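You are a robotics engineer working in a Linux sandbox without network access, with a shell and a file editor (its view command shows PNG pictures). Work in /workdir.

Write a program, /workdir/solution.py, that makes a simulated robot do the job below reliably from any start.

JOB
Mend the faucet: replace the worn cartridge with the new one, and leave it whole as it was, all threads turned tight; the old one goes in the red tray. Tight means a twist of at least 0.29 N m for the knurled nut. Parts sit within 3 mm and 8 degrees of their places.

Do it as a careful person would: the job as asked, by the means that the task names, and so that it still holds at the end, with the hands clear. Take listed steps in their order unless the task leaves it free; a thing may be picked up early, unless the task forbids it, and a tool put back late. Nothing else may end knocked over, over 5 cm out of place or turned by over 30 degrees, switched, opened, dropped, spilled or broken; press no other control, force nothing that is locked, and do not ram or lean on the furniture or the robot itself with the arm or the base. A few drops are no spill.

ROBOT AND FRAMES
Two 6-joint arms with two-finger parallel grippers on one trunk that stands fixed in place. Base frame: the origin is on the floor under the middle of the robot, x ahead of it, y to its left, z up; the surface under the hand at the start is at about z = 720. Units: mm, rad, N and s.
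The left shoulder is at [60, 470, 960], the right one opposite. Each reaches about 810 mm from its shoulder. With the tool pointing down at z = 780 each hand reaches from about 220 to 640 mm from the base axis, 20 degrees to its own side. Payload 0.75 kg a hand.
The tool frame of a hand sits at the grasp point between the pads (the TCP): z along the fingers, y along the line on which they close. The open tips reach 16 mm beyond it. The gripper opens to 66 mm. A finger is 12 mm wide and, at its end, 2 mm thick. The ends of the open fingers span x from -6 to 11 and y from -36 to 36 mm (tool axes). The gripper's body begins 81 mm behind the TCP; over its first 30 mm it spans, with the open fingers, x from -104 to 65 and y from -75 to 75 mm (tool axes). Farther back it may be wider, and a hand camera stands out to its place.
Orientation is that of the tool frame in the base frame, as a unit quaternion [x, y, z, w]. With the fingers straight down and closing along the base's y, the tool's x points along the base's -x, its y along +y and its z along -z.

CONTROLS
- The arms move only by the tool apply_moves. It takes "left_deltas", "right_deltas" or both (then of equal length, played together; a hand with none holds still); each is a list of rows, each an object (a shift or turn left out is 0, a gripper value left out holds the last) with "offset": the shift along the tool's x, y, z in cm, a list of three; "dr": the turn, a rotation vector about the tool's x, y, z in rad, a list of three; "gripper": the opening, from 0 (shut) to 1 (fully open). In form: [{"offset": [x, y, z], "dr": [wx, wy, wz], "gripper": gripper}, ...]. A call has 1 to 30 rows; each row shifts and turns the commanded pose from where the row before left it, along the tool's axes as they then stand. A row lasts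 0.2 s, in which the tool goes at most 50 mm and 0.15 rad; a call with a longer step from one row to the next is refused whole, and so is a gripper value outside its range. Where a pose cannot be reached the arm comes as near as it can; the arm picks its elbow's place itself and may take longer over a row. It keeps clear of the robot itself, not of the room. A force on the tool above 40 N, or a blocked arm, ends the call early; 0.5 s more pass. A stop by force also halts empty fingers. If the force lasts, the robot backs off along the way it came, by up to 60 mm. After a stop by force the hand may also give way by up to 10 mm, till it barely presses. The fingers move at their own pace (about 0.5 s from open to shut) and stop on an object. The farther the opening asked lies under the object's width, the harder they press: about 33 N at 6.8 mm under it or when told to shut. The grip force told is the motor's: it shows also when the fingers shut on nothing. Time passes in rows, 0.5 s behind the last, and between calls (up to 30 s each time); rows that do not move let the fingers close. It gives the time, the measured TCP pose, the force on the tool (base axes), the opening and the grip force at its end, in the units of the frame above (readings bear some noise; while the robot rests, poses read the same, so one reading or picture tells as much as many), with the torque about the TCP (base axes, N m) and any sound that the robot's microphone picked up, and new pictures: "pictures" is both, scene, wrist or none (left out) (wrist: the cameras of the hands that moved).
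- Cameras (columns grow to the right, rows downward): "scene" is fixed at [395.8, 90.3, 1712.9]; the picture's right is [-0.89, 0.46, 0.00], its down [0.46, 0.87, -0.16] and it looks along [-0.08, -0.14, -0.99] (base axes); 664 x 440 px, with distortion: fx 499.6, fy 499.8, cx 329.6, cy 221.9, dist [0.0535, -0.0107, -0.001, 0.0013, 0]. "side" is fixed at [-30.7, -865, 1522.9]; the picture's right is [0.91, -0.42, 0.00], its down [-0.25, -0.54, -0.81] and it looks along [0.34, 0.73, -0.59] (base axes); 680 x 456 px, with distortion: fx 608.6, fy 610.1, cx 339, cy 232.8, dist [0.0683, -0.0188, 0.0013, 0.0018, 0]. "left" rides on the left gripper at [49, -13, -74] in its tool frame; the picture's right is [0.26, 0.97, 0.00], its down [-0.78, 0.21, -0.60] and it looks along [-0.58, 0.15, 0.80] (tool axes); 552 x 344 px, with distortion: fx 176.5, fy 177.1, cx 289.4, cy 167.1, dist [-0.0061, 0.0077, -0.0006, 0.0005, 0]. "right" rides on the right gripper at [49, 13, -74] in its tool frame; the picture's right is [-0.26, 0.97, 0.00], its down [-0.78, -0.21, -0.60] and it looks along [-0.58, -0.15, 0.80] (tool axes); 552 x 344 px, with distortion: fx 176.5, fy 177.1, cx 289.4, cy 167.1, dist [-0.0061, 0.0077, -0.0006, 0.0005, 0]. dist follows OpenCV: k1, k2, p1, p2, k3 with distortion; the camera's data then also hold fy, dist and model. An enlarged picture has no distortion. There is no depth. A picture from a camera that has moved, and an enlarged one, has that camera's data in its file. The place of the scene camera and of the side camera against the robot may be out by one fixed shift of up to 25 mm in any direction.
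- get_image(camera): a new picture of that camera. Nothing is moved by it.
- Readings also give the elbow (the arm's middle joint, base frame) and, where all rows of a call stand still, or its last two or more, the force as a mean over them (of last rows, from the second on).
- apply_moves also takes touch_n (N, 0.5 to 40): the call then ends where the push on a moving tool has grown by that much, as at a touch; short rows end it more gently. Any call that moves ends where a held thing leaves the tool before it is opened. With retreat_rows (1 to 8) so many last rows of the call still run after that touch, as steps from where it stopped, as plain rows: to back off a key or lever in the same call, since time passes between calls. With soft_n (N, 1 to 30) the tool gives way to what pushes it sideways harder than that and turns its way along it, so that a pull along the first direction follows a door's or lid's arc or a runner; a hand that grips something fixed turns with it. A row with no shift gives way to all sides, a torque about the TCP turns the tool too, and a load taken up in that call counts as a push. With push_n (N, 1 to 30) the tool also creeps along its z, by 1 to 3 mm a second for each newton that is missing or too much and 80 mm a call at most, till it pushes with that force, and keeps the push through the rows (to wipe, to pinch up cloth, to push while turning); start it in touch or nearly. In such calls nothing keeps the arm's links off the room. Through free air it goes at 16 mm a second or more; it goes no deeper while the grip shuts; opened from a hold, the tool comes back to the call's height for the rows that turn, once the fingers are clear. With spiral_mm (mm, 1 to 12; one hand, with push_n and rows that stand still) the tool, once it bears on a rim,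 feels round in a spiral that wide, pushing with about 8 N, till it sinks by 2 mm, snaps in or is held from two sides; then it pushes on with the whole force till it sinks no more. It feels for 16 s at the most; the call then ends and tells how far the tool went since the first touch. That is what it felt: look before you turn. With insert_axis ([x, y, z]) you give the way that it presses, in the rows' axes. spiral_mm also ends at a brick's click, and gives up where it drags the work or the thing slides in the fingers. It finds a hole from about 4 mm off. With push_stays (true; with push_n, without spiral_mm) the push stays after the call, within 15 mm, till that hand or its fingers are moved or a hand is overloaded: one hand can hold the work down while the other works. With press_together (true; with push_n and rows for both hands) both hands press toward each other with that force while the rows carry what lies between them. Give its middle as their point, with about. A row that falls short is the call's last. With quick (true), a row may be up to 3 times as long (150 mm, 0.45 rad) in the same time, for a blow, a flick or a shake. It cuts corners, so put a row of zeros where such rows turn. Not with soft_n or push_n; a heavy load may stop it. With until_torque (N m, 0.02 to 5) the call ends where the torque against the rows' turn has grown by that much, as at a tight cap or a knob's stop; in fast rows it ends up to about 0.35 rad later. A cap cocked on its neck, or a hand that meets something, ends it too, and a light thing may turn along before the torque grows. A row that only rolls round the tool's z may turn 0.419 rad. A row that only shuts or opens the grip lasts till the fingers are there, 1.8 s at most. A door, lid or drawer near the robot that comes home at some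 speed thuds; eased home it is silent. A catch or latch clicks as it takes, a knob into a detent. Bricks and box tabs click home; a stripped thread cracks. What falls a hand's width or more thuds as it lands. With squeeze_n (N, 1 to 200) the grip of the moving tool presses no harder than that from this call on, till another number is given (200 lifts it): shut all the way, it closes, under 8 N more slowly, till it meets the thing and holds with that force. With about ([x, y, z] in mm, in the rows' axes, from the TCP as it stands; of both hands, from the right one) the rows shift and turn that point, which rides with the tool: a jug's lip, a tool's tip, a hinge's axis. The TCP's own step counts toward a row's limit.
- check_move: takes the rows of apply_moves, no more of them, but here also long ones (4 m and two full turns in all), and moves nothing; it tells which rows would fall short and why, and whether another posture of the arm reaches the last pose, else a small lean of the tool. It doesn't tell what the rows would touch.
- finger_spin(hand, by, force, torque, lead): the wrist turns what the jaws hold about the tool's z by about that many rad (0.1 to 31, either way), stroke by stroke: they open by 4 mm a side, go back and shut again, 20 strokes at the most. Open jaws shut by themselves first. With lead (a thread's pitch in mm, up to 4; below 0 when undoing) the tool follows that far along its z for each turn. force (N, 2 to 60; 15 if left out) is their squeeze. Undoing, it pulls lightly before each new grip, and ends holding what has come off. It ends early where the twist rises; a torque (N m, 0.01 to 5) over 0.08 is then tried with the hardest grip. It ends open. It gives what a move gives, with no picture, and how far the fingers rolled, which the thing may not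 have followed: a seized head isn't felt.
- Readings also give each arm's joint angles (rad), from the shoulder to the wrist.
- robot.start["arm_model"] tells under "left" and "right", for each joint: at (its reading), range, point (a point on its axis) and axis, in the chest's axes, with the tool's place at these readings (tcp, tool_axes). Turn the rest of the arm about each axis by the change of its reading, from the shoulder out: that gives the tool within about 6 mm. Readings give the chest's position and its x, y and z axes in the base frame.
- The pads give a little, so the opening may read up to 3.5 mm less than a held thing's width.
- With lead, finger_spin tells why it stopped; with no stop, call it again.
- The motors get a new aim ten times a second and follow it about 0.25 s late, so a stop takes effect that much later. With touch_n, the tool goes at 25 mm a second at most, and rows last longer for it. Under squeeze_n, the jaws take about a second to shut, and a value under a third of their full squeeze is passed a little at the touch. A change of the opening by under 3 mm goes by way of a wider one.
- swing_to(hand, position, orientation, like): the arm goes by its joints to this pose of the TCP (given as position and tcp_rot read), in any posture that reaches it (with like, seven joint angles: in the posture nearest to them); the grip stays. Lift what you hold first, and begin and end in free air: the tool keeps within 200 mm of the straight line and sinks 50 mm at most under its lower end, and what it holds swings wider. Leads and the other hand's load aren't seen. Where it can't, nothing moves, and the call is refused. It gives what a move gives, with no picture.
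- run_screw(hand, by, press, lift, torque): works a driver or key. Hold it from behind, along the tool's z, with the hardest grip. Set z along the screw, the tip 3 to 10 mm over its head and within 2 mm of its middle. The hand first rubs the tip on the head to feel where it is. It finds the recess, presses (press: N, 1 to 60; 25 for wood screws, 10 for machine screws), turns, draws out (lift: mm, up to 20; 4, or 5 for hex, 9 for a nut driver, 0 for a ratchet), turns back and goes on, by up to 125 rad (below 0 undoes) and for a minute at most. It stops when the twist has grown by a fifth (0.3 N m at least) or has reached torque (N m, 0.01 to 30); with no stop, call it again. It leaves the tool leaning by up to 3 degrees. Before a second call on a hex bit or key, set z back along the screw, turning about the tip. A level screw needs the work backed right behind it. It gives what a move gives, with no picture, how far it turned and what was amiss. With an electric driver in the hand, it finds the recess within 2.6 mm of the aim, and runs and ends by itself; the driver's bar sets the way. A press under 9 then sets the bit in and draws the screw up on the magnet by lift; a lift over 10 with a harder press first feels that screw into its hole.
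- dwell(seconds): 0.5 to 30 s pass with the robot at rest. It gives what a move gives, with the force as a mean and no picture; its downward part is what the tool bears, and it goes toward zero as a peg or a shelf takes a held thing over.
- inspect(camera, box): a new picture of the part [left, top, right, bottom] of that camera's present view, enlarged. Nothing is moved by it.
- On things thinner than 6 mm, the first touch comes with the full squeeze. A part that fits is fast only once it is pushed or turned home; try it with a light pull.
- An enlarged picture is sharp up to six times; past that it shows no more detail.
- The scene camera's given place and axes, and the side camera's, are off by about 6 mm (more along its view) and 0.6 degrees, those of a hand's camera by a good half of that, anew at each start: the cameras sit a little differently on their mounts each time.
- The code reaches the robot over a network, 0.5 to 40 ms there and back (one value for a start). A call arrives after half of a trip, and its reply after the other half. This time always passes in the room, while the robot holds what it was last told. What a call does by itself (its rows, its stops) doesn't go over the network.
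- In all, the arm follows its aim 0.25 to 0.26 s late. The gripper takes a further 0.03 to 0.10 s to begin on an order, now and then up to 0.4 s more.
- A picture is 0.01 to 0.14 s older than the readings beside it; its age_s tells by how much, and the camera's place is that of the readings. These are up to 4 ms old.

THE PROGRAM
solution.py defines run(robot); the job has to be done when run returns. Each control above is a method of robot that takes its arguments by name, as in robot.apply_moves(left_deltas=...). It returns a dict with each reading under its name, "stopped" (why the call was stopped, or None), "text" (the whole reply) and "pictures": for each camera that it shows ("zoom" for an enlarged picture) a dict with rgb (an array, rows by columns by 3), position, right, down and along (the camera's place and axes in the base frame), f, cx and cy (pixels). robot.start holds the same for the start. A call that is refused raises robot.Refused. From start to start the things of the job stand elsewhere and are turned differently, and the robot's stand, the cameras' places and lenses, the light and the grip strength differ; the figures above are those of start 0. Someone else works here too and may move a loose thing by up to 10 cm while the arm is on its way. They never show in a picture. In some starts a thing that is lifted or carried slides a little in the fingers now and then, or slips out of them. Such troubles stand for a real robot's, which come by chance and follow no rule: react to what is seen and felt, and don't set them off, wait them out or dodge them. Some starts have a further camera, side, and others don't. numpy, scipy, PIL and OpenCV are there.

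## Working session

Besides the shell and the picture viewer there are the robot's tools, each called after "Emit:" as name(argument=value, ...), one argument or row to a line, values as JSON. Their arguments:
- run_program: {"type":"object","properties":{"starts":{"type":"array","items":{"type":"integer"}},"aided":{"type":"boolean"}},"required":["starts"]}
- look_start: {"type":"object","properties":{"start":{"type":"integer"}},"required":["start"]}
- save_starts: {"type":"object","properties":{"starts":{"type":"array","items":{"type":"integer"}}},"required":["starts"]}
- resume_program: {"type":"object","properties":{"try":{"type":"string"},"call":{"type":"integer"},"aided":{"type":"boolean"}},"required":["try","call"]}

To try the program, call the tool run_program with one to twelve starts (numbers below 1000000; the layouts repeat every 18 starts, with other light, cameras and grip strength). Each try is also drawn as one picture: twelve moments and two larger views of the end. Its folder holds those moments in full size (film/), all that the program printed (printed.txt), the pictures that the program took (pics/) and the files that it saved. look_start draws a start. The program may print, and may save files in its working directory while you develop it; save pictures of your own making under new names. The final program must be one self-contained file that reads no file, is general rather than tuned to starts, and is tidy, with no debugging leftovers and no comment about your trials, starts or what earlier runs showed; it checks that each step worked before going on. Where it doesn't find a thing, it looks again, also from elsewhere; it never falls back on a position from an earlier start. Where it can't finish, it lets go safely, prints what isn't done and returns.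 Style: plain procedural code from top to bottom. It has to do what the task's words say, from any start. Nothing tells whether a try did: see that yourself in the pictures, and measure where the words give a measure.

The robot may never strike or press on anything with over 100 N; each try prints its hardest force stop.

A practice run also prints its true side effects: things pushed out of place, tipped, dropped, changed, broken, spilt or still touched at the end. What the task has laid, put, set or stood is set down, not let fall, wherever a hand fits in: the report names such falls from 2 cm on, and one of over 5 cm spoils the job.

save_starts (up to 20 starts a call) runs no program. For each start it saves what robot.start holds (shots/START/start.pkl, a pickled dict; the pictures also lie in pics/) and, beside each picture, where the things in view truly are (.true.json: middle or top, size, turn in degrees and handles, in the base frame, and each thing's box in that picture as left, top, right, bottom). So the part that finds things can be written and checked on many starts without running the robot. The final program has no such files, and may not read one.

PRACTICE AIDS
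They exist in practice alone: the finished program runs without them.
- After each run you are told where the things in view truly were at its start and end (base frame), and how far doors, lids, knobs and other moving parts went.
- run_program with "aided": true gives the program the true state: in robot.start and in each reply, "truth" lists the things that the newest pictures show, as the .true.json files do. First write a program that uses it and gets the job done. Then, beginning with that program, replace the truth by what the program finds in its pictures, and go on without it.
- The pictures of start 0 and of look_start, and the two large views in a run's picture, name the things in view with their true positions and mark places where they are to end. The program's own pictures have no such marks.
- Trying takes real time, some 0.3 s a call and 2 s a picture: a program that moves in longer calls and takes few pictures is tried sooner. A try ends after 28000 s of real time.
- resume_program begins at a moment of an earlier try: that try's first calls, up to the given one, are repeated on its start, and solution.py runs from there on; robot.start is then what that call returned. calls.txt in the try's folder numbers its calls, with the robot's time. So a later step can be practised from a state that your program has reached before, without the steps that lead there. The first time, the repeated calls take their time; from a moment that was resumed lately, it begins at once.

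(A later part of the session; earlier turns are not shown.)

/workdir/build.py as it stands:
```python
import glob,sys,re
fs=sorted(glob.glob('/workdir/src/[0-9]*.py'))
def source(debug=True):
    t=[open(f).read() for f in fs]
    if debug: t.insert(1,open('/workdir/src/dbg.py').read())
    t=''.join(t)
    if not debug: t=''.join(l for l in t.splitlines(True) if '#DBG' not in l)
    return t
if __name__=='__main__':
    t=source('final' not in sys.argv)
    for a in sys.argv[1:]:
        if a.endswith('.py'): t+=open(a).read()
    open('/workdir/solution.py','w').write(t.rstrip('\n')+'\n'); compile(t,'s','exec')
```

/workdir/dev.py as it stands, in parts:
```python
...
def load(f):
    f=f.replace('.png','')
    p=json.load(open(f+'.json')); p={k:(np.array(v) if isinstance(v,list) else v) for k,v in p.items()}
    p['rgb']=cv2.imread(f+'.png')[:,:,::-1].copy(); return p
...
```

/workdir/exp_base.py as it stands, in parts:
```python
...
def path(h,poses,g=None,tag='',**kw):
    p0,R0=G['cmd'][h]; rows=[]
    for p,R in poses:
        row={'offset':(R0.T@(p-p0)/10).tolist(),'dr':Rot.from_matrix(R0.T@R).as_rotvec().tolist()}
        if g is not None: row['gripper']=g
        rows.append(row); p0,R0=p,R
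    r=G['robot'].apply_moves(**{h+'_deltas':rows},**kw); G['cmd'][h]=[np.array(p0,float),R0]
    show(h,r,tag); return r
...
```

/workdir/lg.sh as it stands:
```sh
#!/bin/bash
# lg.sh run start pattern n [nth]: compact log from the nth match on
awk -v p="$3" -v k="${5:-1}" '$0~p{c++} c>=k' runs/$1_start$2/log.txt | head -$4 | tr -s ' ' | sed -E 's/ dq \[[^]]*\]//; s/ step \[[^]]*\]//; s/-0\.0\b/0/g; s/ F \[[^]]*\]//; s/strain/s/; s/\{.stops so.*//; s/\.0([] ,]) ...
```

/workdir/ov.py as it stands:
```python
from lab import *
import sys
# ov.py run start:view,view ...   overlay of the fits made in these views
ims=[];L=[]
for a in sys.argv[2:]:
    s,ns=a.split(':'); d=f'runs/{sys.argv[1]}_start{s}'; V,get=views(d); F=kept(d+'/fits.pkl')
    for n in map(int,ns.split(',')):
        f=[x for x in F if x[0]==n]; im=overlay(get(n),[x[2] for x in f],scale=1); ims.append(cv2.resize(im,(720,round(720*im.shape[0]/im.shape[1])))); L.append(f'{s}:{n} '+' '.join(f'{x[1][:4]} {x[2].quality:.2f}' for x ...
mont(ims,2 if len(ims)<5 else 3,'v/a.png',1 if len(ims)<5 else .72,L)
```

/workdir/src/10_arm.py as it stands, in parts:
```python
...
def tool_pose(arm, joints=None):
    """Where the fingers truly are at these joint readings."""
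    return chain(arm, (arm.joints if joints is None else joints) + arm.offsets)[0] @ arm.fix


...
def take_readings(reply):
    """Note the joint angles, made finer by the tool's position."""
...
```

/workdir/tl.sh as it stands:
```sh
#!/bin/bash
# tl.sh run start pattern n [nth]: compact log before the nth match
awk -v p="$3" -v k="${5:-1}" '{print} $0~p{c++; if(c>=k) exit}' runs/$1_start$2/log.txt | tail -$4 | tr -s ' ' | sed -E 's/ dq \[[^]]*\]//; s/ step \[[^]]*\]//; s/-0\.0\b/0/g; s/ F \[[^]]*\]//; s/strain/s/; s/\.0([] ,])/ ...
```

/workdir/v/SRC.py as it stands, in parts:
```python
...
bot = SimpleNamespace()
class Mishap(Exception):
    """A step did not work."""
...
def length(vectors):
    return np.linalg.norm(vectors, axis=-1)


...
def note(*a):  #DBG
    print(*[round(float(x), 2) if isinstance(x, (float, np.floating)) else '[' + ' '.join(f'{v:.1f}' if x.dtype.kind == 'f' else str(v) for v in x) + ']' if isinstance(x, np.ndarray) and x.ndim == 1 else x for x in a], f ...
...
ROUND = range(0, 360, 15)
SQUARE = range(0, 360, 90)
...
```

```bash
cd /workdir && grep -n "STOP" runs/027_start*/log.txt | tr -s ' ' | cut -c1-420; echo; ./tl.sh 027 70 STOP 8; echo; ./tl.sh 027 55 MISHAP 6;  ./lg.sh 027 55 MISHAP 75 | grep -v '^ \.\|travel\|set_aim' | cut -c1-170; for s in 54 56; do echo; ./tl.sh 027 $s MISHAP 12 | grep see; ./lg.sh 027 $s MISHAP 85 | grep ' see\|==' | cut -c1-170; done
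```

```text
runs/027_start55/log.txt:912: . 594.8 l 11 [275.7 -1.9 893.3] dq [-0.9 -136.0 -104.5 -5.6 225.4 -2.0] lag [-2 69 70 0 -98 -4] F [2 -4 6] -0.01 w 0.0 25.5 STOP stopped in row 9 (left hand): the held thing left the tool; the commanded pose is now the measured one {'stopped in row 9 (left hand)': 'the held thing left the tool; the commanded pose is now the measured one'}
runs/027_start70/log.txt:515: . 357.4 l 4 [445.8 8.1 839.7] dq [-0.1 -5.4 10.2 -0.0 -4.3 2.0] lag [-1 56 15 -2 -29 -8] F [-9 12 -3] -0.02 w 44.8 33.1 STOP stopped in row 3 (left hand): the force on the tool passed its limit at 40 N (the readings are from after the stop); the commanded pose is now the measured one {'stops so far': '1, the hardest at 40 N', 'stopped in row 3 (left hand)': 'the force on the tool passed 
runs/027_start70/log.txt:1751: . 1057.5 l 2 [446.1 7.2 833.9] dq [0.9 1.2 -1.9 -1.7 2.5 0.0] lag [0 -31 -13 -3 23 -3] F [-2 1 -1] -0.04 w 48.8 32.7 STOP stopped in row 1 (left hand): the force on the tool passed its limit at 40 N (the readings are from after the stop); the commanded pose is now the measured one {'stops so far': '2, the hardest at 40 N', 'stopped in row 1 (left hand)': 'the force on the tool passed it

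 . 351.2 l 1 [440.7 9.2 837.8] lag [-3 22 3 1 3 -3] 0.07 w 59.9 0  nudge [0.5 -0.6 -1.7 -0.2 0.1 -0.3] rise 0 s 0.0
 settled [0.9 -0.9 -1.6 -0.3 0 -0.3] 7
 . 352.7 l 1 [440.4 8.9 837.4] lag [-2 21 5 -1 1 -5] 0.04 w 44.8 32.9 
 . 353.4 l 1 [440.6 8.7 837.5] lag [0 28 0 0 3 0] -0.01 w 44.8 32.6 
 . 356.4 l 12 [446 7.7 839.5] lag [-1 24 2 -2 -19 -10] 0.03 w 44.8 32.8 
 . 357.4 l 4 [445.8 8.1 839.7] lag [-1 56 15 -2 -29 -8] -0.02 w 44.8 33.1 STOP stopped in row 3 (left hand): the force on the tool passed its limit at 40 N (the readings are from after the s

 . 591.5 l 1 [272.9 0.4 794.1] lag [1 4 7 1 -1 2] -0.01 w 30 0.1 
 settled [0.5 -0.2 -0.7 0.5 0 0] 1
 . 592.5 l 1 [273 0.5 794] lag [-1 4 7 5 -1 -1] 0.01 w 8.1 32.6 
 . 594.8 l 11 [275.7 -1.9 893.3] lag [-2 69 70 0 -98 -4] -0.01 w 0 25.5 STOP stopped in row 9 (left hand): the held thing left the tool; the commanded pose is now the measured one {'stopped 
 set_aim 595.5 [0 22 9 0 0 0] 
MISHAP the worn cartridge slipped out of the fingers Traceback (most recent call last):
MISHAP the worn cartridge slipped out of the fingers Traceback (most recent call last):
 File "solution.py", line 1578, in persist
 step(*arguments)
 ~~~~^^^^^^^^^^^^
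 File "solution.py", line 1538, in discard
 fetch(arm, part, [])
 ~~~~~^^^^^^^^^^^^^^^
 File "solution.py", line 1362, in fetch
 return pick_up(arm, part, hold)
 File "solution.py", line 1238, in pick_up
 rise(arm)
 ~~~~^^^^^
 File "solution.py", line 390, in rise
 ~~~~~~^^^^^^^^^^^^^^^^^^^^^^^^^^^^^^^^^^^^^^^^^^^^^^^^^^^^^^^^
 if not send(arm, aims, opening):
 ~~~~^^^^^^^^^^^^^^^^^^^^
 File "solution.py", line 257, in send
 raise Mishap(f'the {part.name} slipped out of the fingers')
<run_path>.Mishap: the worn cartridge slipped out of the fingers

 tray [338.5 285 720] [array([339.1, 286.2, 720. ])]
== find worn cartridge 609.1
 see 92 worn cartridge q 0.82 [268.2 5.1 719 0.1 0.1 -1.3] TRUE [272, 0, 758] -91 0 [720, 796]
 see 92 worn cartridge q 0.29 [251.9 12 730.3 45.6 -34.7 -37.4] TRUE [272, 0, 758] -91 0 [720, 796]
 see 93 worn cartridge q 0.83 [269.8 3.7 720.8 0.3 -0.1 -0.8] TRUE [272, 0, 758] -91 0 [720, 796]
 see 93 worn cartridge q 0.32 [285.6 12.6 731.6 -38.8 -42.2 -132.6] TRUE [272, 0, 758] -91 0 [720, 796]
 lug [6.8 2.8 1.7 2.7] [269.8 3.7 720.8 0.3 -0.1 -0.8]
== find worn cartridge 622.2
 see 94 worn cartridge q 0.82 [269.6 4.1 720.9 0.3 0 -0.7] TRUE [272, 0, 758] -91 0 [720, 796]
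 see 94 worn cartridge q 0.35 [260.3 20.5 743.9 28.9 -49.2 -59.9] TRUE [272, 0, 758] -91 0 [720, 796]
 see 95 worn cartridge q 0.85 [269.6 4 720.8 0.4 -0.2 -0.6] TRUE [272, 0, 758] -91 0 [720, 796]
 see 95 worn cartridge q 0.33 [287.4 10.6 731.7 -46.4 -33.6 -144.1] TRUE [272, 0, 758] -91 0 [720, 796]
 lug [6.9 2.3 1.8 3.1] [269.6 4 720.8 0.4 -0.2 -0.6]
 hold cost 0.0
== pick_up left worn cartridge 629.3 [2.5 0 73 0 0 0]
 see 96 worn cartridge q 0.85 [270.1 3.9 720.6 0.2 -0.1 -1] TRUE [272, 0, 758] -91 0 [720, 796]
 settled [-1 -1 -13.3 -0.3 0 -0.6] 0

 see 122 nut q 0.93 [316.4 -559.7 724.9 -0.2 0.2 -0.3] TRUE [309, -563, 734] -92 0 [720, 748]
 see 122 nut q 0.52 [316.5 -559.8 750.8 6 -4 3.5] TRUE [309, -563, 734] -92 0 [720, 748]
 see 123 nut q 0.14 [324.3 -556.3 728.7 0 0 -2.3] TRUE [301, -475, 734] -93 0 [720, 748]
 see 124 faucet q 0.95 [446 -80.4 719.5 0 0.1 0.2] TRUE [445, -31, 770] -90 0 [720, 820]
 see 125 faucet q 0.94 [445.9 -80.3 719.5 0 0 0.2] TRUE [445, -31, 770] -90 0 [720, 820]
== find nut 876.5
 see 126 nut q 0.12 [331 -543.8 721 0 0 1.3] TRUE [301, -475, 734] -93 0 [720, 748]
 see 126 nut q 0.12 [320.7 -543.9 747.3 0.7 1.2 -0.4] TRUE [301, -475, 734] -93 0 [720, 748]
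 see 127 nut q 0.83 [307.3 -472.2 726.9 0 0 -1.5] TRUE [301, -475, 734] -93 0 [720, 748]
 see 127 nut q 0.49 [418.7 -621.7 748.8 -3.3 -0.2 -1.7] TRUE [301, -475, 734] -93 0 [720, 748]
 see 128 nut q 0.92 [307.4 -470.7 724.8 -0.2 0.1 -0.7] TRUE [301, -475, 734] -93 0 [720, 748]
 see 128 nut q 0.56 [307.3 -470.6 753.1 -0.1 0 -0.6] TRUE [301, -475, 734] -93 0 [720, 748]
== pick_up right nut 888.5 [2.5 0 23 0 0 0]
 see 129 nut q 0.9 [307.4 -471.4 721.6 0 0 0.9] TRUE [301, -475, 734] -93 0 [720, 748]

 see 115 ring q 0.82 [331.8 -466.1 723.2 0 0 -0.9] TRUE [330, -472, 726] -141 0 [720, 732]
 see 115 ring q 0.83 [335.9 -467 724 -21.2 4.5 -0.9] TRUE [330, -472, 726] -141 0 [720, 732]
 see 116 ring q 0.1 [326.5 -470.6 720.2 0 0 -0.3] TRUE [390, -491, 726] -132 0 [720, 732]
 see 117 faucet q 0.88 [393.3 -29.1 720 0.1 0 0.4] TRUE [395, 20, 770] -90 0 [720, 820]
 see 118 faucet q 0.88 [393.1 -29.2 719.6 0.1 0 0.5] TRUE [395, 20, 770] -90 0 [720, 820]
== find ring 756.5
 see 119 ring q 0.06 [346.8 -478.6 719.4 0 0 2] TRUE [390, -491, 726] -132 0 [720, 732]
 see 120 ring q 0.83 [391.7 -484.6 721.6 0 0 -1.8] TRUE [390, -491, 726] -132 0 [720, 732]
 see 121 ring q 0.81 [392.2 -485.2 723.1 -0.1 0 -0.9] TRUE [390, -491, 726] -132 0 [720, 732]
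 see 121 ring q 0.82 [396 -486.3 723.7 -19.7 6 -1.5] TRUE [390, -491, 726] -132 0 [720, 732]
== pick_up right ring 767.3 [2.5 0 19 0 0 0]
 see 122 ring q 0.82 [392.6 -486.1 721.8 0 0 -8.2] TRUE [390, -491, 726] -132 0 [720, 732]
 see 123 ring q 0.88 [392.7 -486.3 721.2 0 0.1 -9.3] TRUE [390, -491, 726] -132 0 [720, 732]
```

View /workdir/runs/027_start55/film.png

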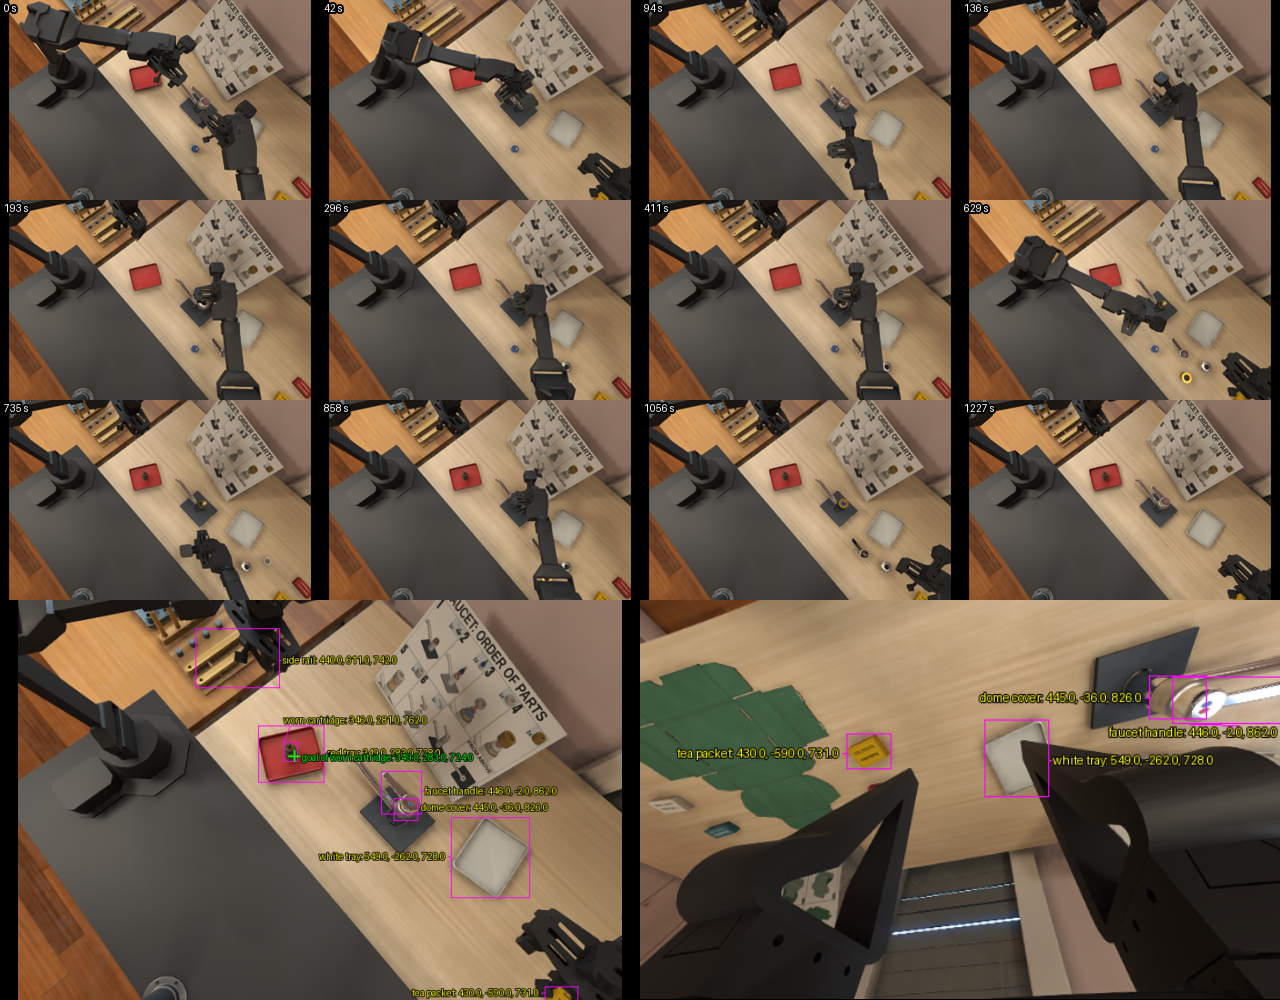

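```bash
cd /workdir && head -3 runs/027_start55/calls.txt | cut -c1-200; cat > x_inject.py <<'E'


_send, _persist, _pick_up = send, persist, pick_up
DEV = SimpleNamespace(armed=None, count=0, rng=None, fresh=False, chance=0.6)


def save_state():
    state = {k: v for k, v in vars(bot).items() if k != 'robot'}
    pickle.dump((state, DEV.count), open(f"state_{bot.reply['t']:.0f}.pkl", 'wb'))
    note('STATE', bot.reply['t'])


def true_of(part):
    T = {}
    for cam in ('scene', 'left', 'right'):
        for t in bot.robot.get_image(camera=cam).get('truth') or []: T[t['name']] = t
    t = [t for n, t in T.items() if part.name in n and 'centre' in t]
    return (t[0]['centre'], t[0]['tilt']) if t else None


def pick_up(arm, part, hold):
    DEV.rng = DEV.rng or np.random.default_rng(int(abs(arm.offsets[0]) * 1e9))
    if DEV.fresh and DEV.rng.random() < DEV.chance:
        DEV.armed = (part, part.pose[:3, 3].copy(), DEV.rng.choice([DEV.rng.uniform(50, 130), DEV.rng.uniform(100, 330)]))
    DEV.fresh = False
    _pick_up(arm, part, hold)


def send(arm, aims, opening=None, **options):
    if DEV.armed and arm.part is DEV.armed[0]:
        far = [length((tool_pose(arm, a) @ arm.held)[:3, 3] - DEV.armed[1]) > DEV.armed[2] for a in aims]
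        if any(far):
            DEV.armed = None
            _send(arm, aims[:far.index(True) + 1], opening, **options)
            part, arm.part = arm.part, None
            _send(arm, [arm.aim], arm.width + 4)
            _send(arm, [arm.aim], 0)
            part.pose = tool_pose(arm) @ arm.held
            bot.robot.dwell(seconds=3)
            t = true_of(part)
            take_readings(bot.robot.dwell(seconds=0.5))
            print('DROP', part.name[:6], round(bot.reply['t']), part.pose[:3, 3].round(), t)
            note('DROP', part.name, t)
            save_state()
            raise Mishap('x')
    elif DEV.armed and DEV.armed[0].pose is not None and length(DEV.armed[0].pose[:3, 3] - DEV.armed[1]) > 40:
        DEV.armed = None
    return _send(arm, aims, opening, **options)


def persist(step, *arguments):
    DEV.count += 1
    if DEV.count < getattr(DEV, 'skip', 0): return True
    DEV.fresh = DEV.count != getattr(DEV, 'skip', 0)
    return _persist(step, *arguments)


_print = print
def print(*a, **k):
    if a and a[0] != 'Setback: x.': _print(*a, **k)


_start_up = start_up
def start_up(robot):
    if robot.start['t'] < 1: return _start_up(robot)
    import glob
    for f in sorted(glob.glob(f"/workdir/runs/*/state_{robot.start['t']:.0f}.pkl"))[::-1]:
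        state, DEV.skip = pickle.load(open(f, 'rb'))
        if length(np.array(state['reply']['right_position']) - robot.start['right_position']) < 2: break
    else: raise Exception('no state')
    vars(bot).update(state, robot=robot)
    for part in bot.parts: part.facings = ROUND if part.facings == ROUND else SQUARE if part.facings == SQUARE else part.facings
    first = pickle.load(open(os.path.dirname(f) + '/start.pkl', 'rb'))[0]
    pickle.dump((first,), open('start.pkl', 'wb'))
    robot.start['pictures'] = first['pictures']
E
python3 build.py x_inject.py
```

```text
1 2.8 s apply_moves
2 3.8 s apply_moves
3 3.8 s inspect
```

Emit:
run_program(
  starts=[57,58,59,60,61,66],
  aided=true,
)

```text
start 57: the program ran to its end; ended at 1071 s after 893 calls; force stops 0; side effects: mx worn was dropped, not set down; picture: runs/028_start57/film.png
truly, at the start (base frame, mm): new cartridge middle [284.0, -101.0, 758.0], turned 93.0 degrees; faucet handle middle [395.0, -52.0, 862.0], turned -90.0 degrees; dome cover middle [395.0, -86.0, 826.0], turned -90.0 degrees; scrap top [383.0, 197.0, 724.0], turned -82.0 degrees; spare faucet middle [395.0, -30.0, 770.0], turned -90.0 degrees; white tray middle [444.0, -307.0, 728.0], turned -89.0 degrees; red tray middle [383.0, 197.0, 728.0], turned -82.0 degrees; faucet leaflet middle [605.0, 20.0, 853.0], turned -94.0 degrees
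truly, at the end (base frame, mm): new cartridge middle [284.0, -101.0, 758.0], turned 93.0 degrees; pressure ring middle [526.0, -536.0, 726.0], turned -147.0 degrees; faucet handle middle [283.0, -275.0, 737.0], turned -89.0 degrees; knurled nut middle [442.0, -466.0, 734.0], turned 39.0 degrees; dome cover middle [333.0, -450.0, 739.0], turned 85.0 degrees; worn cartridge middle [336.0, -29.0, 752.0], turned -132.0 degrees; scrap top [383.0, 197.0, 724.0], turned -82.0 degrees; white tray middle [444.0, -307.0, 728.0], turned -89.0 degrees; red tray middle [383.0, 197.0, 728.0], turned -82.0 degrees; side rail middle [390.0, 561.0, 742.0], turned 0.0 degrees; spare faucet middle [395.0, -31.0, 770.0], turned -91.0 degrees; side rail middle [390.0, 615.0, 742.0], turned 0.0 degrees
truly, parts that move: green welcome box left inner wall turns from 90 (shut) to 0 (open) degrees: 0 at the start, 0 to 0 on the way, 0 at the end; green welcome box left wall top turns from 90 (shut) to 0 (open) degrees: 0 at the start, 0 to 0 on the way, 0 at the end; green welcome box left outer wall turns from 90 (shut) to 0 (open) degrees: -0 at the start, -0 to -0 on the way, -0 at the end; green welcome box left back ear turns from 90 (shut) to 0 (open) degrees: 0 at the start, 0 to 0 on the way, 0 at the end; green welcome box left lid wing turns from 90 (shut) to 0 (open) degrees: 0 at the start, 0 to 0 on the way, 0 at the end; green welcome box tuck flap turns from 90 (shut) to 0 (open) degrees: -0 at the start, -0 to -0 on the way, -0 at the end; green welcome box lid turns from 90 (shut) to 0 (open) degrees: -0 at the start, -0 to -0 on the way, -0 at the end
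DROP dome 272 [394. -85. 885.] ([387.0, -89.0, 850.0], 23)
Setback: the dome is no longer where it was.
DROP nut 580 [ 403. -164.  914.] ([401.0, -172.0, 745.0], 36)
DROP worn c 871 [369. -60. 871.] ([336.0, -29.0, 752.0], 90)
Setback: the fingers missed the worn cartridge.
Setback: the worn cartridge does not sit on the faucet.
Setback: the fingers missed the worn cartridge.
Setback: the fingers missed the worn cartridge.
Not done: put the worn cartridge in the red tray; fit the new cartridge; fit the ring; fit the nut; fit the dome; fit the handle; make sure that the worn cartridge is in the red tray.

start 58: the program ran to its end; ended at 1602 s after 1259 calls; force stops 0; side effects: mx handle is still touched; picture: runs/028_start58/film.png
truly, at the start (base frame, mm): new cartridge middle [386.0, -237.0, 758.0], turned -1.0 degrees; faucet handle middle [445.0, -52.0, 862.0], turned -90.0 degrees; dome cover middle [445.0, -86.0, 826.0], turned -90.0 degrees; scrap top [315.0, 272.0, 724.0], turned -86.0 degrees; spare faucet middle [445.0, -30.0, 770.0], turned -90.0 degrees; red tray middle [315.0, 272.0, 728.0], turned -86.0 degrees
truly, at the end (base frame, mm): new cartridge middle [444.0, -86.0, 824.0], turned -89.0 degrees; faucet handle middle [349.0, 316.0, 1031.0], turned 162.0 degrees; dome cover middle [445.0, -86.0, 826.0], turned -90.0 degrees; worn cartridge middle [310.0, 270.0, 762.0], turned -91.0 degrees; scrap top [316.0, 272.0, 724.0], turned -86.0 degrees; red tray middle [316.0, 272.0, 728.0], turned -86.0 degrees; white tray middle [537.0, -348.0, 728.0], turned -113.0 degrees; side rail middle [440.0, 561.0, 742.0], turned 0.0 degrees; spare faucet middle [445.0, -31.0, 770.0], turned -90.0 degrees
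truly, parts that move: green welcome box left inner wall turns from 90 (shut) to 0 (open) degrees: 0 at the start, 0 to 0 on the way, 0 at the end; green welcome box left wall top turns from 90 (shut) to 0 (open) degrees: 0 at the start, 0 to 0 on the way, 0 at the end; green welcome box left outer wall turns from 90 (shut) to 0 (open) degrees: -0 at the start, -0 to -0 on the way, -0 at the end; green welcome box left back ear turns from 90 (shut) to 0 (open) degrees: 0 at the start, 0 to 0 on the way, 0 at the end; green welcome box left front ear turns from 90 (shut) to 0 (open) degrees: -0 at the start, -0 to -0 on the way, -0 at the end; green welcome box left lid wing turns from 90 (shut) to 0 (open) degrees: 0 at the start, 0 to 0 on the way, 0 at the end; green welcome box tuck flap turns from 90 (shut) to 0 (open) degrees: -0 at the start, -0 to -0 on the way, -0 at the end; green welcome box lid turns from 90 (shut) to 0 (open) degrees: -0 at the start, -0 to -0 on the way, -0 at the end
DROP ring 746 [ 444. -255.  904.] ([440.0, -261.0, 726.0], 0)
The nut holds against 0.56 N m.
DROP dome 1046 [ 364. -198.  890.] ([361.0, -203.0, 739.0], 0)
DROP handle 1181 [ 284. -187.  799.] ([332.0, -107.0, 733.0], 176)
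Setback: the fingers missed the handle.
Setback: the handle slipped out of the fingers.
Setback: the handle was not found.
Not done: fit the handle; make sure that the worn cartridge is in the red tray.

start 59: the program ran to its end; ended at 871 s after 765 calls; force stops 0; side effects: mx worn was dropped, not set down; picture: runs/028_start59/film.png
truly, at the start (base frame, mm): new cartridge middle [450.0, -216.0, 758.0], turned 179.0 degrees; faucet handle middle [445.0, -52.0, 862.0], turned -90.0 degrees; dome cover middle [445.0, -86.0, 826.0], turned -90.0 degrees; scrap top [399.0, 251.0, 724.0], turned -80.0 degrees; spare faucet middle [445.0, -30.0, 770.0], turned -90.0 degrees; white tray middle [515.0, -357.0, 728.0], turned -56.0 degrees; red tray middle [399.0, 251.0, 728.0], turned -80.0 degrees
truly, at the end (base frame, mm): new cartridge middle [450.0, -216.0, 758.0], turned 179.0 degrees; pressure ring middle [412.0, -500.0, 726.0], turned -139.0 degrees; faucet handle middle [287.0, -169.0, 737.0], turned -90.0 degrees; knurled nut middle [345.0, -408.0, 734.0], turned 85.0 degrees; dome cover middle [338.0, -297.0, 739.0], turned -104.0 degrees; worn cartridge middle [331.0, -60.0, 737.0], turned -102.0 degrees; scrap top [399.0, 251.0, 724.0], turned -80.0 degrees; red tray middle [399.0, 251.0, 728.0], turned -80.0 degrees; white tray middle [515.0, -357.0, 728.0], turned -56.0 degrees; side rail middle [440.0, 561.0, 742.0], turned 0.0 degrees; spare faucet middle [445.0, -31.0, 770.0], turned -90.0 degrees
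truly, parts that move: green welcome box left inner wall turns from 90 (shut) to 0 (open) degrees: 0 at the start, 0 to 0 on the way, 0 at the end; green welcome box left wall top turns from 90 (shut) to 0 (open) degrees: 0 at the start, 0 to 0 on the way, 0 at the end; green welcome box left outer wall turns from 90 (shut) to 0 (open) degrees: -0 at the start, -0 to -0 on the way, -0 at the end; green welcome box left back ear turns from 90 (shut) to 0 (open) degrees: 0 at the start, 0 to 0 on the way, 0 at the end; green welcome box left lid wing turns from 90 (shut) to 0 (open) degrees: 0 at the start, 0 to 0 on the way, 0 at the end; green welcome box left front ear turns from 90 (shut) to 0 (open) degrees: -0 at the start, -0 to -0 on the way, -0 at the end
DROP dome 224 [ 413. -147.  910.] ([425.0, -149.0, 754.0], 0)
DROP nut 382 [447. -82. 844.] ([445.0, -86.0, 828.0], 0)
DROP ring 515 [444. -83. 846.] ([445.0, -86.0, 832.0], 1)
DROP worn c 658 [405. -69. 863.] ([331.0, -60.0, 737.0], 90)
Setback: the fingers missed the worn cartridge.
Setback: the fingers missed the worn cartridge.
Setback: the fingers missed the worn cartridge.
Setback: the fingers missed the worn cartridge.
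Not done: put the worn cartridge in the red tray; fit the new cartridge; fit the ring; fit the nut; fit the dome; fit the handle; make sure that the worn cartridge is in the red tray.

start 60: the program ran to its end; ended at 1037 s after 904 calls; force stops 0; side effects: none; picture: runs/028_start60/film.png
truly, at the start (base frame, mm): new cartridge middle [447.0, -296.0, 758.0], turned -102.0 degrees; faucet handle middle [445.0, -52.0, 862.0], turned -90.0 degrees; dome cover middle [445.0, -86.0, 826.0], turned -90.0 degrees; scrap top [405.0, 250.0, 724.0], turned -95.0 degrees; white tray middle [313.0, -246.0, 728.0], turned -92.0 degrees; spare faucet middle [445.0, -30.0, 770.0], turned -90.0 degrees; red tray middle [405.0, 250.0, 728.0], turned -95.0 degrees; faucet leaflet middle [648.0, 87.0, 853.0], turned -94.0 degrees
truly, at the end (base frame, mm): new cartridge middle [443.0, -173.0, 747.0], turned 90.0 degrees; pressure ring middle [474.0, -498.0, 726.0], turned -138.0 degrees; faucet handle middle [538.0, -375.0, 737.0], turned -92.0 degrees; knurled nut middle [337.0, -481.0, 734.0], turned -23.0 degrees; dome cover middle [419.0, -401.0, 739.0], turned -123.0 degrees; worn cartridge middle [410.0, 240.0, 762.0], turned -91.0 degrees; scrap top [405.0, 250.0, 724.0], turned -95.0 degrees; white tray middle [313.0, -246.0, 728.0], turned -92.0 degrees; red tray middle [405.0, 250.0, 728.0], turned -95.0 degrees; spare faucet middle [443.0, -31.0, 770.0], turned -89.0 degrees; side rail middle [440.0, 561.0, 742.0], turned 0.0 degrees
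truly, parts that move: green welcome box left inner wall turns from 90 (shut) to 0 (open) degrees: 0 at the start, 0 to 0 on the way, 0 at the end; green welcome box left wall top turns from 90 (shut) to 0 (open) degrees: 0 at the start, 0 to 0 on the way, 0 at the end; green welcome box left outer wall turns from 90 (shut) to 0 (open) degrees: -0 at the start, -0 to -0 on the way, -0 at the end; green welcome box left back ear turns from 90 (shut) to 0 (open) degrees: 0 at the start, 0 to 0 on the way, 0 at the end; green welcome box left front ear turns from 90 (shut) to 0 (open) degrees: -0 at the start, -0 to -0 on the way, -0 at the end; green welcome box left lid wing turns from 90 (shut) to 0 (open) degrees: 0 at the start, 0 to 0 on the way, 0 at the end
DROP handle 145 [435. -77. 892.] ([446.0, -51.0, 867.0], 10)
DROP nut 411 [435. -81. 905.] ([445.0, -86.0, 828.0], 0)
Setback: the nut slipped out of the fingers.
DROP new ca 883 [ 433. -104.  843.] ([443.0, -173.0, 747.0], 129)
Setback: the fingers missed the new cartridge.
Setback: the new cartridge does not sit on the faucet.
Setback: the fingers missed the new cartridge.
Setback: the fingers missed the new cartridge.
Not done: fit the new cartridge; fit the ring; fit the nut; fit the dome; fit the handle; make sure that the worn cartridge is in the red tray.

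start 61: the program ran to its end; ended at 573 s after 449 calls; force stops 0; side effects: none; picture: runs/028_start61/film.png
truly, at the start (base frame, mm): new cartridge middle [276.0, -202.0, 758.0], turned -55.0 degrees; faucet handle middle [395.0, -2.0, 862.0], turned -90.0 degrees; dome cover middle [395.0, -36.0, 826.0], turned -90.0 degrees; scrap top [347.0, 300.0, 724.0], turned -97.0 degrees; spare faucet middle [395.0, 20.0, 770.0], turned -90.0 degrees; white tray middle [485.0, -327.0, 728.0], turned -56.0 degrees; red tray middle [347.0, 300.0, 728.0], turned -97.0 degrees; faucet leaflet middle [705.0, 41.0, 853.0], turned -94.0 degrees
truly, at the end (base frame, mm): new cartridge middle [276.0, -202.0, 758.0], turned -55.0 degrees; pressure ring middle [395.0, -37.0, 828.0], turned -90.0 degrees; faucet handle middle [305.0, -329.0, 737.0], turned -89.0 degrees; knurled nut middle [186.0, -420.0, 734.0], turned -30.0 degrees; dome cover middle [386.0, -209.0, 739.0], turned -103.0 degrees; worn cartridge middle [394.0, -36.0, 824.0], turned -90.0 degrees; scrap top [347.0, 300.0, 724.0], turned -97.0 degrees; red tray middle [347.0, 300.0, 728.0], turned -97.0 degrees; white tray middle [493.0, -325.0, 728.0], turned -56.0 degrees; tea packet middle [380.0, -590.0, 731.0], turned -82.0 degrees; side rail middle [390.0, 611.0, 742.0], turned 0.0 degrees
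truly, parts that move: green welcome box left inner wall turns from 90 (shut) to 0 (open) degrees: 0 at the start, 0 to 0 on the way, 0 at the end; green welcome box left wall top turns from 90 (shut) to 0 (open) degrees: 0 at the start, 0 to 0 on the way, 0 at the end; green welcome box left outer wall turns from 90 (shut) to 0 (open) degrees: -0 at the start, -0 to -0 on the way, -0 at the end; green welcome box left back ear turns from 90 (shut) to 0 (open) degrees: 0 at the start, 0 to 0 on the way, 0 at the end; green welcome box left lid wing turns from 90 (shut) to 0 (open) degrees: 0 at the start, 0 to 0 on the way, 0 at the end; green welcome box tuck flap turns from 90 (shut) to 0 (open) degrees: -0 at the start, -0 to -0 on the way, -0 at the end; green welcome box left front ear turns from 90 (shut) to 0 (open) degrees: -0 at the start, -0 to -0 on the way, -0 at the end
DROP handle 148 [393. -34. 881.] ([395.0, -2.0, 862.0], 3)
DROP nut 412 [ 377. -327.  930.] ([186.0, -420.0, 734.0], 180)
Setback: the nut was not found.
Not done: take the nut off; take the ring off; put the worn cartridge in the red tray; fit the new cartridge; fit the ring; fit the nut; fit the dome; fit the handle; make sure that the worn cartridge is in the red tray.

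start 66: the program ran to its end; ended at 1519 s after 1277 calls; force stops 2, the hardest at 40 N; side effects: none; picture: runs/028_start66/film.png
truly, at the start (base frame, mm): new cartridge middle [293.0, -103.0, 758.0], turned 161.0 degrees; faucet handle middle [445.0, 98.0, 862.0], turned -90.0 degrees; dome cover middle [445.0, 64.0, 826.0], turned -90.0 degrees; scrap top [486.0, 369.0, 724.0], turned -86.0 degrees; spare faucet middle [445.0, 120.0, 770.0], turned -90.0 degrees; white tray middle [472.0, -179.0, 728.0], turned -87.0 degrees; red tray middle [486.0, 369.0, 728.0], turned -86.0 degrees
truly, at the end (base frame, mm): new cartridge middle [443.0, 64.0, 824.0], turned -93.0 degrees; faucet handle middle [446.0, 98.0, 862.0], turned -93.0 degrees; dome cover middle [444.0, 64.0, 826.0], turned -90.0 degrees; worn cartridge middle [485.0, 367.0, 762.0], turned -91.0 degrees; scrap top [486.0, 369.0, 724.0], turned -86.0 degrees; red tray middle [486.0, 369.0, 728.0], turned -86.0 degrees; tea packet middle [430.0, -490.0, 731.0], turned -82.0 degrees; white tray middle [472.0, -179.0, 728.0], turned -87.0 degrees; spare faucet middle [445.0, 119.0, 770.0], turned -90.0 degrees; green welcome box left inner wall middle [326.0, -587.0, 721.0], turned to 0.0 degrees (shut 90.0, open 0.0); chocolate packet middle [540.0, -510.0, 728.0], turned -95.0 degrees; green welcome box left wall top middle [326.0, -619.0, 721.0], turned to 0.0 degrees (shut 90.0, open 0.0)
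truly, parts that move: green welcome box left inner wall turns from 90 (shut) to 0 (open) degrees: 0 at the start, 0 to 0 on the way, 0 at the end; green welcome box left wall top turns from 90 (shut) to 0 (open) degrees: 0 at the start, 0 to 0 on the way, 0 at the end
DROP dome 270 [365. 206. 928.] ([361.0, 201.0, 739.0], 0)
DROP nut 450 [451.  70. 860.] ([444.0, 64.0, 828.0], 0)
DROP ring 604 [446. 144. 907.] ([399.0, 90.0, 741.0], 180)
Setback: the ring is no longer where it was.
DROP worn c 780 [448.  72. 821.] ([443.0, 64.0, 824.0], 0)
DROP nut 1103 [334. 474. 786.] ([333.0, 469.0, 734.0], 0)
The nut holds against 0.59 N m.
DROP handle 1424 [290. 164. 893.] ([288.0, 194.0, 737.0], 0)
The faucet is mended and the worn cartridge is in the red tray.
```

```bash
cd /workdir && ./lg.sh 028 59 "DROP worn" 130 | grep -v 'travel\|set_aim\|File\|\^\^' | cut -c1-150 | awk '/== pick_up/{p=1} p||!/^ \./' | head -60; echo; ./lg.sh 028 58 "pass_over" 75 | grep -v 'travel\|set_aim\|File\|\^\^' | cut -c1-150
```

```text
DROP worn cartridge ([331, -60, 737], 90)
STATE 657.8
MISHAP x Traceback (most recent call last):
 step(*arguments)
 fetch(arm, part, [])
 park(mover, shared=mover is not arm)
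 spot = free_spot(arm, shared)
 go(arm, tool_for(arm, raised(spot, 220)))
 if not send(arm, aims, opening):
 raise Mishap('x')
<run_path>.Mishap: x

 tray [393 250.7 720] [array([393.2 , 252.41, 720. ])]
== find worn cartridge 667.4
 see 103 faucet q 0.88 [442.9 -81.8 719.7 0 0.1 -0.3] TRUE [445, -31, 770] -90 0 [720, 820]
 see 104 faucet q 0.87 [442.7 -81.8 719.7 0 0.1 -0.3] TRUE [445, -31, 770] -90 0 [720, 820]
 see 104 worn cartridge q 0.31 [442.7 -81.7 861.9 0 0.1 -3.3] TRUE [331, -60, 737] -102 90 [711, 762]
 see 104 worn cartridge q 0.58 [442.2 -81.5 787.9 -0.3 0.3 0.6] TRUE [331, -60, 737] -102 90 [711, 762]
== find worn cartridge 676.3
 see 105 faucet q 0.9 [442.9 -81.9 719.7 0 0.1 -0.4] TRUE [445, -31, 770] -90 0 [720, 820]
 see 106 faucet q 0.9 [443 -81.8 719.6 0 0.1 -0.3] TRUE [445, -31, 770] -90 0 [720, 820]
 see 106 worn cartridge q 0.61 [442.6 -81.5 787.4 -0.2 0.2 -1.3] TRUE [331, -60, 737] -102 90 [711, 762]
 hold cost 71.22
== pick_up right worn cartridge 681.3 [2.5 0 73 0 0 0]
 . 684.4 r 12 [444.8 -80 920.1] lag [1 10 6 1 1 -6] 0.06 w 29.9 0.2 
 . 686.9 r 6 [443.6 -83.4 890.4] lag [0 9 -1 1 11 -5] -0.01 w 29.9 0 
 see 107 faucet q 0.91 [443.1 -82.2 719.7 0 0 -0.4] TRUE [445, -31, 770] -90 0 [720, 820]
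 see 107 worn cartridge q 0.62 [442.7 -81.9 785.6 -0.3 0.2 0.5] TRUE [331, -60, 737] -102 90 [711, 762]
 ON worn cartridge [-0.4 0.2 65.9 -0.3 0.1 0.8]
 . 687.7 r 1 [444.7 -82.3 889.8] lag [0 11 -2 1 11 4] -0.06 w 29.9 0.1  nudge [1.1 1.6 -12 0.7 -0.6 1.8] rise 0 s 0.0
 settled [0.1 0.7 -11.2 0.5 -0.3 1] 1
 . 689 r 4 [445.8 -80.8 886.6] lag [0 8 -6 1 10 2] -0.06 w 29.9 0  nudge [0.1 0.7 -23.2 0.5 -0.3 1] rise -6 s 0.0
 . 690.3 r 4 [444.6 -82 877.5] lag [0 4 13 1 -10 4] -0.06 w 29.9 0.1  nudge [-1 -0.9 -20 0.1 0 0.2] rise -6 s 0.0
 . 691.6 r 4 [443.9 -82.8 870.1] lag [0 11 5 1 5 -1] -0.03 w 29.9 0.2  nudge [0.1 0.3 -10.9 0.3 -0.1 0.2] rise -6 s 0.0
 . 692.5 r 2 [445.2 -81.6 868.8] lag [-1 10 0 0 7 -4] 0 w 29.9 0  nudge [0.9 1.2 -3.5 0.9 -0.8 -0.2] rise -3.18 s 0.0
 . 693.4 r 2 [445.4 -81.1 868.4] lag [-1 9 -4 0 9 0] 0.03 w 29.9 0.1  nudge [-0.5 -0.1 -2.2 0.4 -0.3 -0.2] rise -2.25 s 0.0
 . 694.1 r 1 [445.6 -80.5 866.8] lag [0 10 -7 0 7 2] 0 w 29.9 0  nudge [-0.7 -0.6 -1.7 0.3 -0.2 0.1] rise -1.92 s 0.0
 crept [-0.9 -1.2 -0.2 0.3 -0.2 0.1] s 0.0
 see 108 faucet q 0.9 [443.2 -82.7 719.4 0 0.1 -0.3] TRUE [445, -31, 770] -90 0 [720, 820]
 see 108 worn cartridge q 0.57 [442.7 -82.4 784.8 -0.3 0.2 3.3] TRUE [331, -60, 737] -102 90 [711, 762]
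 ON worn cartridge [-0.4 0.2 65.4 -0.2 0.1 3.7]
 . 695.2 r 2 [443.9 -81.8 862.8] lag [0 11 -3 2 7 4] -0.07 w 29.9 0.1  nudge [-0.4 -1.3 -7.4 0.2 -0.1 3] rise -2 s 0.0
 . 696.1 r 2 [444.1 -82 857.4] lag [2 14 4 0 -3 3] -0.07 w 29.9 0.2  nudge [1 -0.3 -3.5 0.6 -0.6 1] rise -2 s 0.0
 crept [0.8 -0.1 1.9 0.5 -0.4 0.2] s 0.0
 . 696.8 r 1 [444.1 -82 857] lag [3 15 3 0 0 6] -0.07 w 29.9 0  nudge [0.8 -0.1 0.4 0.5 -0.4 0.2] rise 0 s 0.0
 . 697.5 r 1 [444.7 -82.5 857.1] lag [2 15 2 -1 3 8] -0.05 w 29.9 0.1  nudge [0.8 -0.1 0.8 0.5 -0.4 0.2] rise 0 s 0.0
 settled [0.2 0.4 0.7 0.5 -0.4 0.2] 2
 . 698.4 r 1 [445 -82.4 857] lag [2 15 2 0 1 -1] -0.04 w 0 26.1 
MISHAP the fingers missed the worn cartridge Traceback (most recent call last):
 step(*arguments)
 fetch(arm, part, [])
 pick_up(mover, part, choose_hold(mover, part, [raised(bot.faucet.pose, part.rim + 20)] if on_top else [])[1])
 _pick_up(arm, part, hold)
 grasp(arm, part, hold)
 shut_on(arm, part)
 raise Mishap(f'the fingers missed the {part.name}')
<run_path>.Mishap: the fingers missed the worn cartridge

 . 699.1 r 1 [444.7 -82.3 857.6] lag [0 23 5 2 3 0] 0.02 w 0 25.9 
 . 700 r 1 [444.9 -82.3 857.2] lag [0 23 6 2 1 0] -0.03 w 16.1 0 

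== pass_over right 1257.5
 . 1264.6 r 27 [340.5 0.1 1006.9] lag [-3 12 9 0 2 3] -0.03 w 41.6 30.8 
 . 1272.1 r 30 [342.8 -15.6 1005.6] lag [-4 42 -2 -12 -6 4] -0.05 w 41.6 30.4 
 . 1272.8 r 1 [342.8 -15.6 1005.1] lag [-4 44 -2 -13 -4 5] 0.28 w 41.6 30.4 
 home [-0.6 0.6 1.5 0.6 0.2 0] [0.7 0.4 2 2.1 1.1 0.1]
 held 173 handle q 0.53 [2.4 0 1.4 0 -8.6 -0.1] span 4
 see 173 handle q 0.53 [339.7 -12.7 1009.6 4.6 56.5 -90] TRUE [319, 6, 1035] -11 96 [978, 1093]
 held 173 handle q 0.53 [2.4 0 1.4 0 -8.6 -0.1] span 12
 see 173 handle q 0.53 [339.7 -12.7 1009.6 4.6 56.5 -90] TRUE [319, 6, 1035] -11 96 [978, 1093]
 . 1280.7 l 30 [352.7 195.6 1019.6] lag [-5 -1 0 -15 2 9] -0.25 w 65.9 0 
 . 1285 l 19 [353 118.2 989.2] lag [-6 9 -6 -14 6 8] -0.32 w 65.9 0.2 
 home [-0.5 -0.6 3.2 -0.3 -0.3 0.4] [0.5 0.4 2.1 1.9 1.4 -1.5]
 . 1286.1 l 3 [352.5 117 987.6] lag [-4 16 -4 -11 0 3] -0.33 w 65.9 0.1 
 home [0 0.6 4.8 -0.5 -0.3 -0.1] [0.5 0.4 2.1 1.9 1.4 -1.6]
 . 1287.3 l 3 [351.7 117.2 986.8] lag [-2 23 0 -12 -5 0] 0.21 w 65.9 0.1 
 home [0.7 0.4 5.6 -0.6 -0.5 -0.1] [0.5 0.4 2.1 1.9 1.4 -1.6]
 . 1288.4 l 3 [351.8 117.2 987.2] lag [-1 29 3 -12 -8 -1] 0.11 w 65.9 0.1 
 home [0.7 0.4 5.2 -0.6 -0.5 -0.1] [0.5 0.4 2.1 1.9 1.4 -1.6]
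 . 1289.5 l 3 [352 117.8 989.5] lag [0 35 7 -5 -3 0] -0.04 w 65.9 0.1 
 . 1291.7 l 8 [348.7 68.6 998.8] lag [-3 1 17 -7 3 -4] -0.31 w 65.9 0.1 
 home [-0.2 -0.4 0.6 -0.1 0.1 0] [0.6 0.4 2 2 1.3 -1.5]
 see 174 handle q 0.48 [347.1 -25 1019.9 8.2 56.3 -94.2] TRUE [317, 5, 1038] -11 96 [980, 1095]
 . 1294.7 l 11 [357.1 26.3 1012.5] lag [-5 3 21 5 4 -11] -0.23 w 65.9 0 
 home [-0.3 -0.4 2.2 -0.2 0.1 -0.3] [0.7 0.5 1.9 2 1.3 -1.4]
 see 175 handle q 0.49 [346 -20.8 1018.7 11.2 55.8 -97.3] TRUE [318, 5, 1038] -12 96 [981, 1095]
 . 1297.2 l 9 [357.7 2 1017] lag [-16 4 13 -3 3 0] -0.34 w 65.9 0.1 
 home [-5.2 -1.7 0.2 -0.3 -0.1 -0.3] [0.7 0.5 1.7 2 1.3 -1.3]
 . 1298.4 l 3 [357 0.9 1016.7] lag [-21 7 4 -10 -1 12] -0.25 w 65.9 0.2 
 home [-4.5 -0.6 0.5 -0.4 -0.2 -0.2] [0.7 0.5 1.7 2 1.2 -1.3]
 . 1299.5 l 3 [355.1 -0.6 1017.2] lag [-20 11 0 -3 -4 7] 0.04 w 65.9 0.1 
 home [-2.6 0.9 0 0.1 0.1 -0.4] [0.7 0.5 1.7 2 1.3 -1.3]
 . 1300.6 l 3 [352.7 -0.5 1016.6] lag [-18 14 0 3 -1 6] 0.16 w 65.9 0.1 
 home [-0.2 0.8 0.6 0.2 -0.2 -0.1] [0.7 0.5 1.7 2 1.3 -1.3]
 . 1302.2 l 1 [344.1 -3.9 1019.9] lag [-3 6 4 2 2 -12] -0.03 w 27.3 32.5 
MISHAP the fingers missed the handle Traceback (most recent call last):
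 step(*arguments)
 fetch(arm, part, [raised(bot.faucet.pose, part.rim + 20)])
 pass_over(mover)
 shut_on(taker, part)
 raise Mishap(f'the fingers missed the {part.name}')
<run_path>.Mishap: the fingers missed the handle

== pass_over right 1302.2
 . 1304.8 l 30 [345.6 41.4 1030.8] lag [211 459 32 991 -83 -750] -0.39 w 26.5 33.2 STOP stopped in row 9 (right hand): the held thing left the tool; t
 . 1312.2 l 30 [348.6 264.3 1065.9] lag [1 33 14 2 -8 -1] 0.11 w 26.5 33.1 
 . 1314.5 l 9 [348.3 321.2 1074.4] lag [-2 29 -1 2 5 -2] -0.03 w 26.5 32.6 
 . 1321.1 r 30 [341.4 0.7 998.8] lag [-4 31 1 6 5 -8] 0.05 w 0 23.1 
MISHAP the handle slipped out of the fingers Traceback (most recent call last):
 clear_hands()
 pass_over(arm)
 go(giver, downward(MEETING, heading(giver, MEETING)))
```

```bash
cd /workdir && ./lg.sh 028 58 "DROP handle" 150 | grep ' see\|held\|==\|cost' | cut -c1-150 | head -40; python3 ov.py 028 58:169,170,171,172,173,174,175
```

```text
 see 164 faucet q 0.83 [444.4 -80.3 720 0 -0.1 0.7] TRUE [445, -31, 770] -90 0 [720, 820]
 see 165 faucet q 0.83 [444.2 -80.5 719.7 0 -0.1 0.7] TRUE [445, -31, 770] -90 0 [720, 820]
== find handle 1200.3
 see 166 handle q 0.22 [299.6 -174.5 721.5 -2.3 -1 -10.5] TRUE [332, -107, 733] -69 176 [712, 755]
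 see 166 handle q 0.16 [298.5 -183.4 749.4 2.6 6.8 -13.2] TRUE [332, -107, 733] -69 176 [712, 755]
 see 167 handle q 0.38 [332.8 -154.2 721.2 0.7 0.3 16] TRUE [332, -107, 733] -69 176 [712, 755]
 see 167 handle q 0.47 [336.8 -144 750.5 -0.5 0.9 16.7] TRUE [332, -107, 733] -69 176 [712, 755]
 see 168 handle q 0.62 [345 -132.3 720.2 2.1 -0.5 33.3] TRUE [332, -107, 733] -69 176 [712, 755]
 see 168 handle q 0.82 [345.1 -133.6 745.6 -3.3 4.8 21.5] TRUE [332, -107, 733] -69 176 [712, 755]
 see 169 handle q 0.6 [350 -133.4 714.9 -8.1 1.1 27.4] TRUE [332, -107, 733] -69 176 [712, 755]
 see 169 handle q 0.77 [345.9 -133.3 740.9 8.2 -0.6 -67.9] TRUE [332, -107, 733] -69 176 [712, 755]
 hold cost 13.56
== pick_up right handle 1218.4 [2.8 0 1.8 -3 0 0]
 see 170 handle q 0.66 [344.8 -135.6 746.1 0.9 3.3 -72.8] TRUE [332, -107, 733] -69 176 [712, 755]
 see 171 handle q 0.66 [344.8 -135.5 747.4 -1.8 4.4 -72.8] TRUE [332, -107, 733] -69 176 [712, 755]
 held 172 handle q 0.53 [0.7 1.2 1.5 -0.1 1.9 1.1] span 4
 see 172 handle q 0.53 [346.9 -134.6 921.5 -2.7 6.1 -74.2] TRUE [332, -106, 908] -67 176 [887, 929]
 held 172 handle q 0.53 [0.7 1.2 1.5 -0.1 1.9 1.1] span 12
 see 172 handle q 0.53 [346.9 -134.6 921.5 -2.7 6.1 -74.2] TRUE [332, -106, 908] -67 176 [887, 929]
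== pass_over right 1257.5
```

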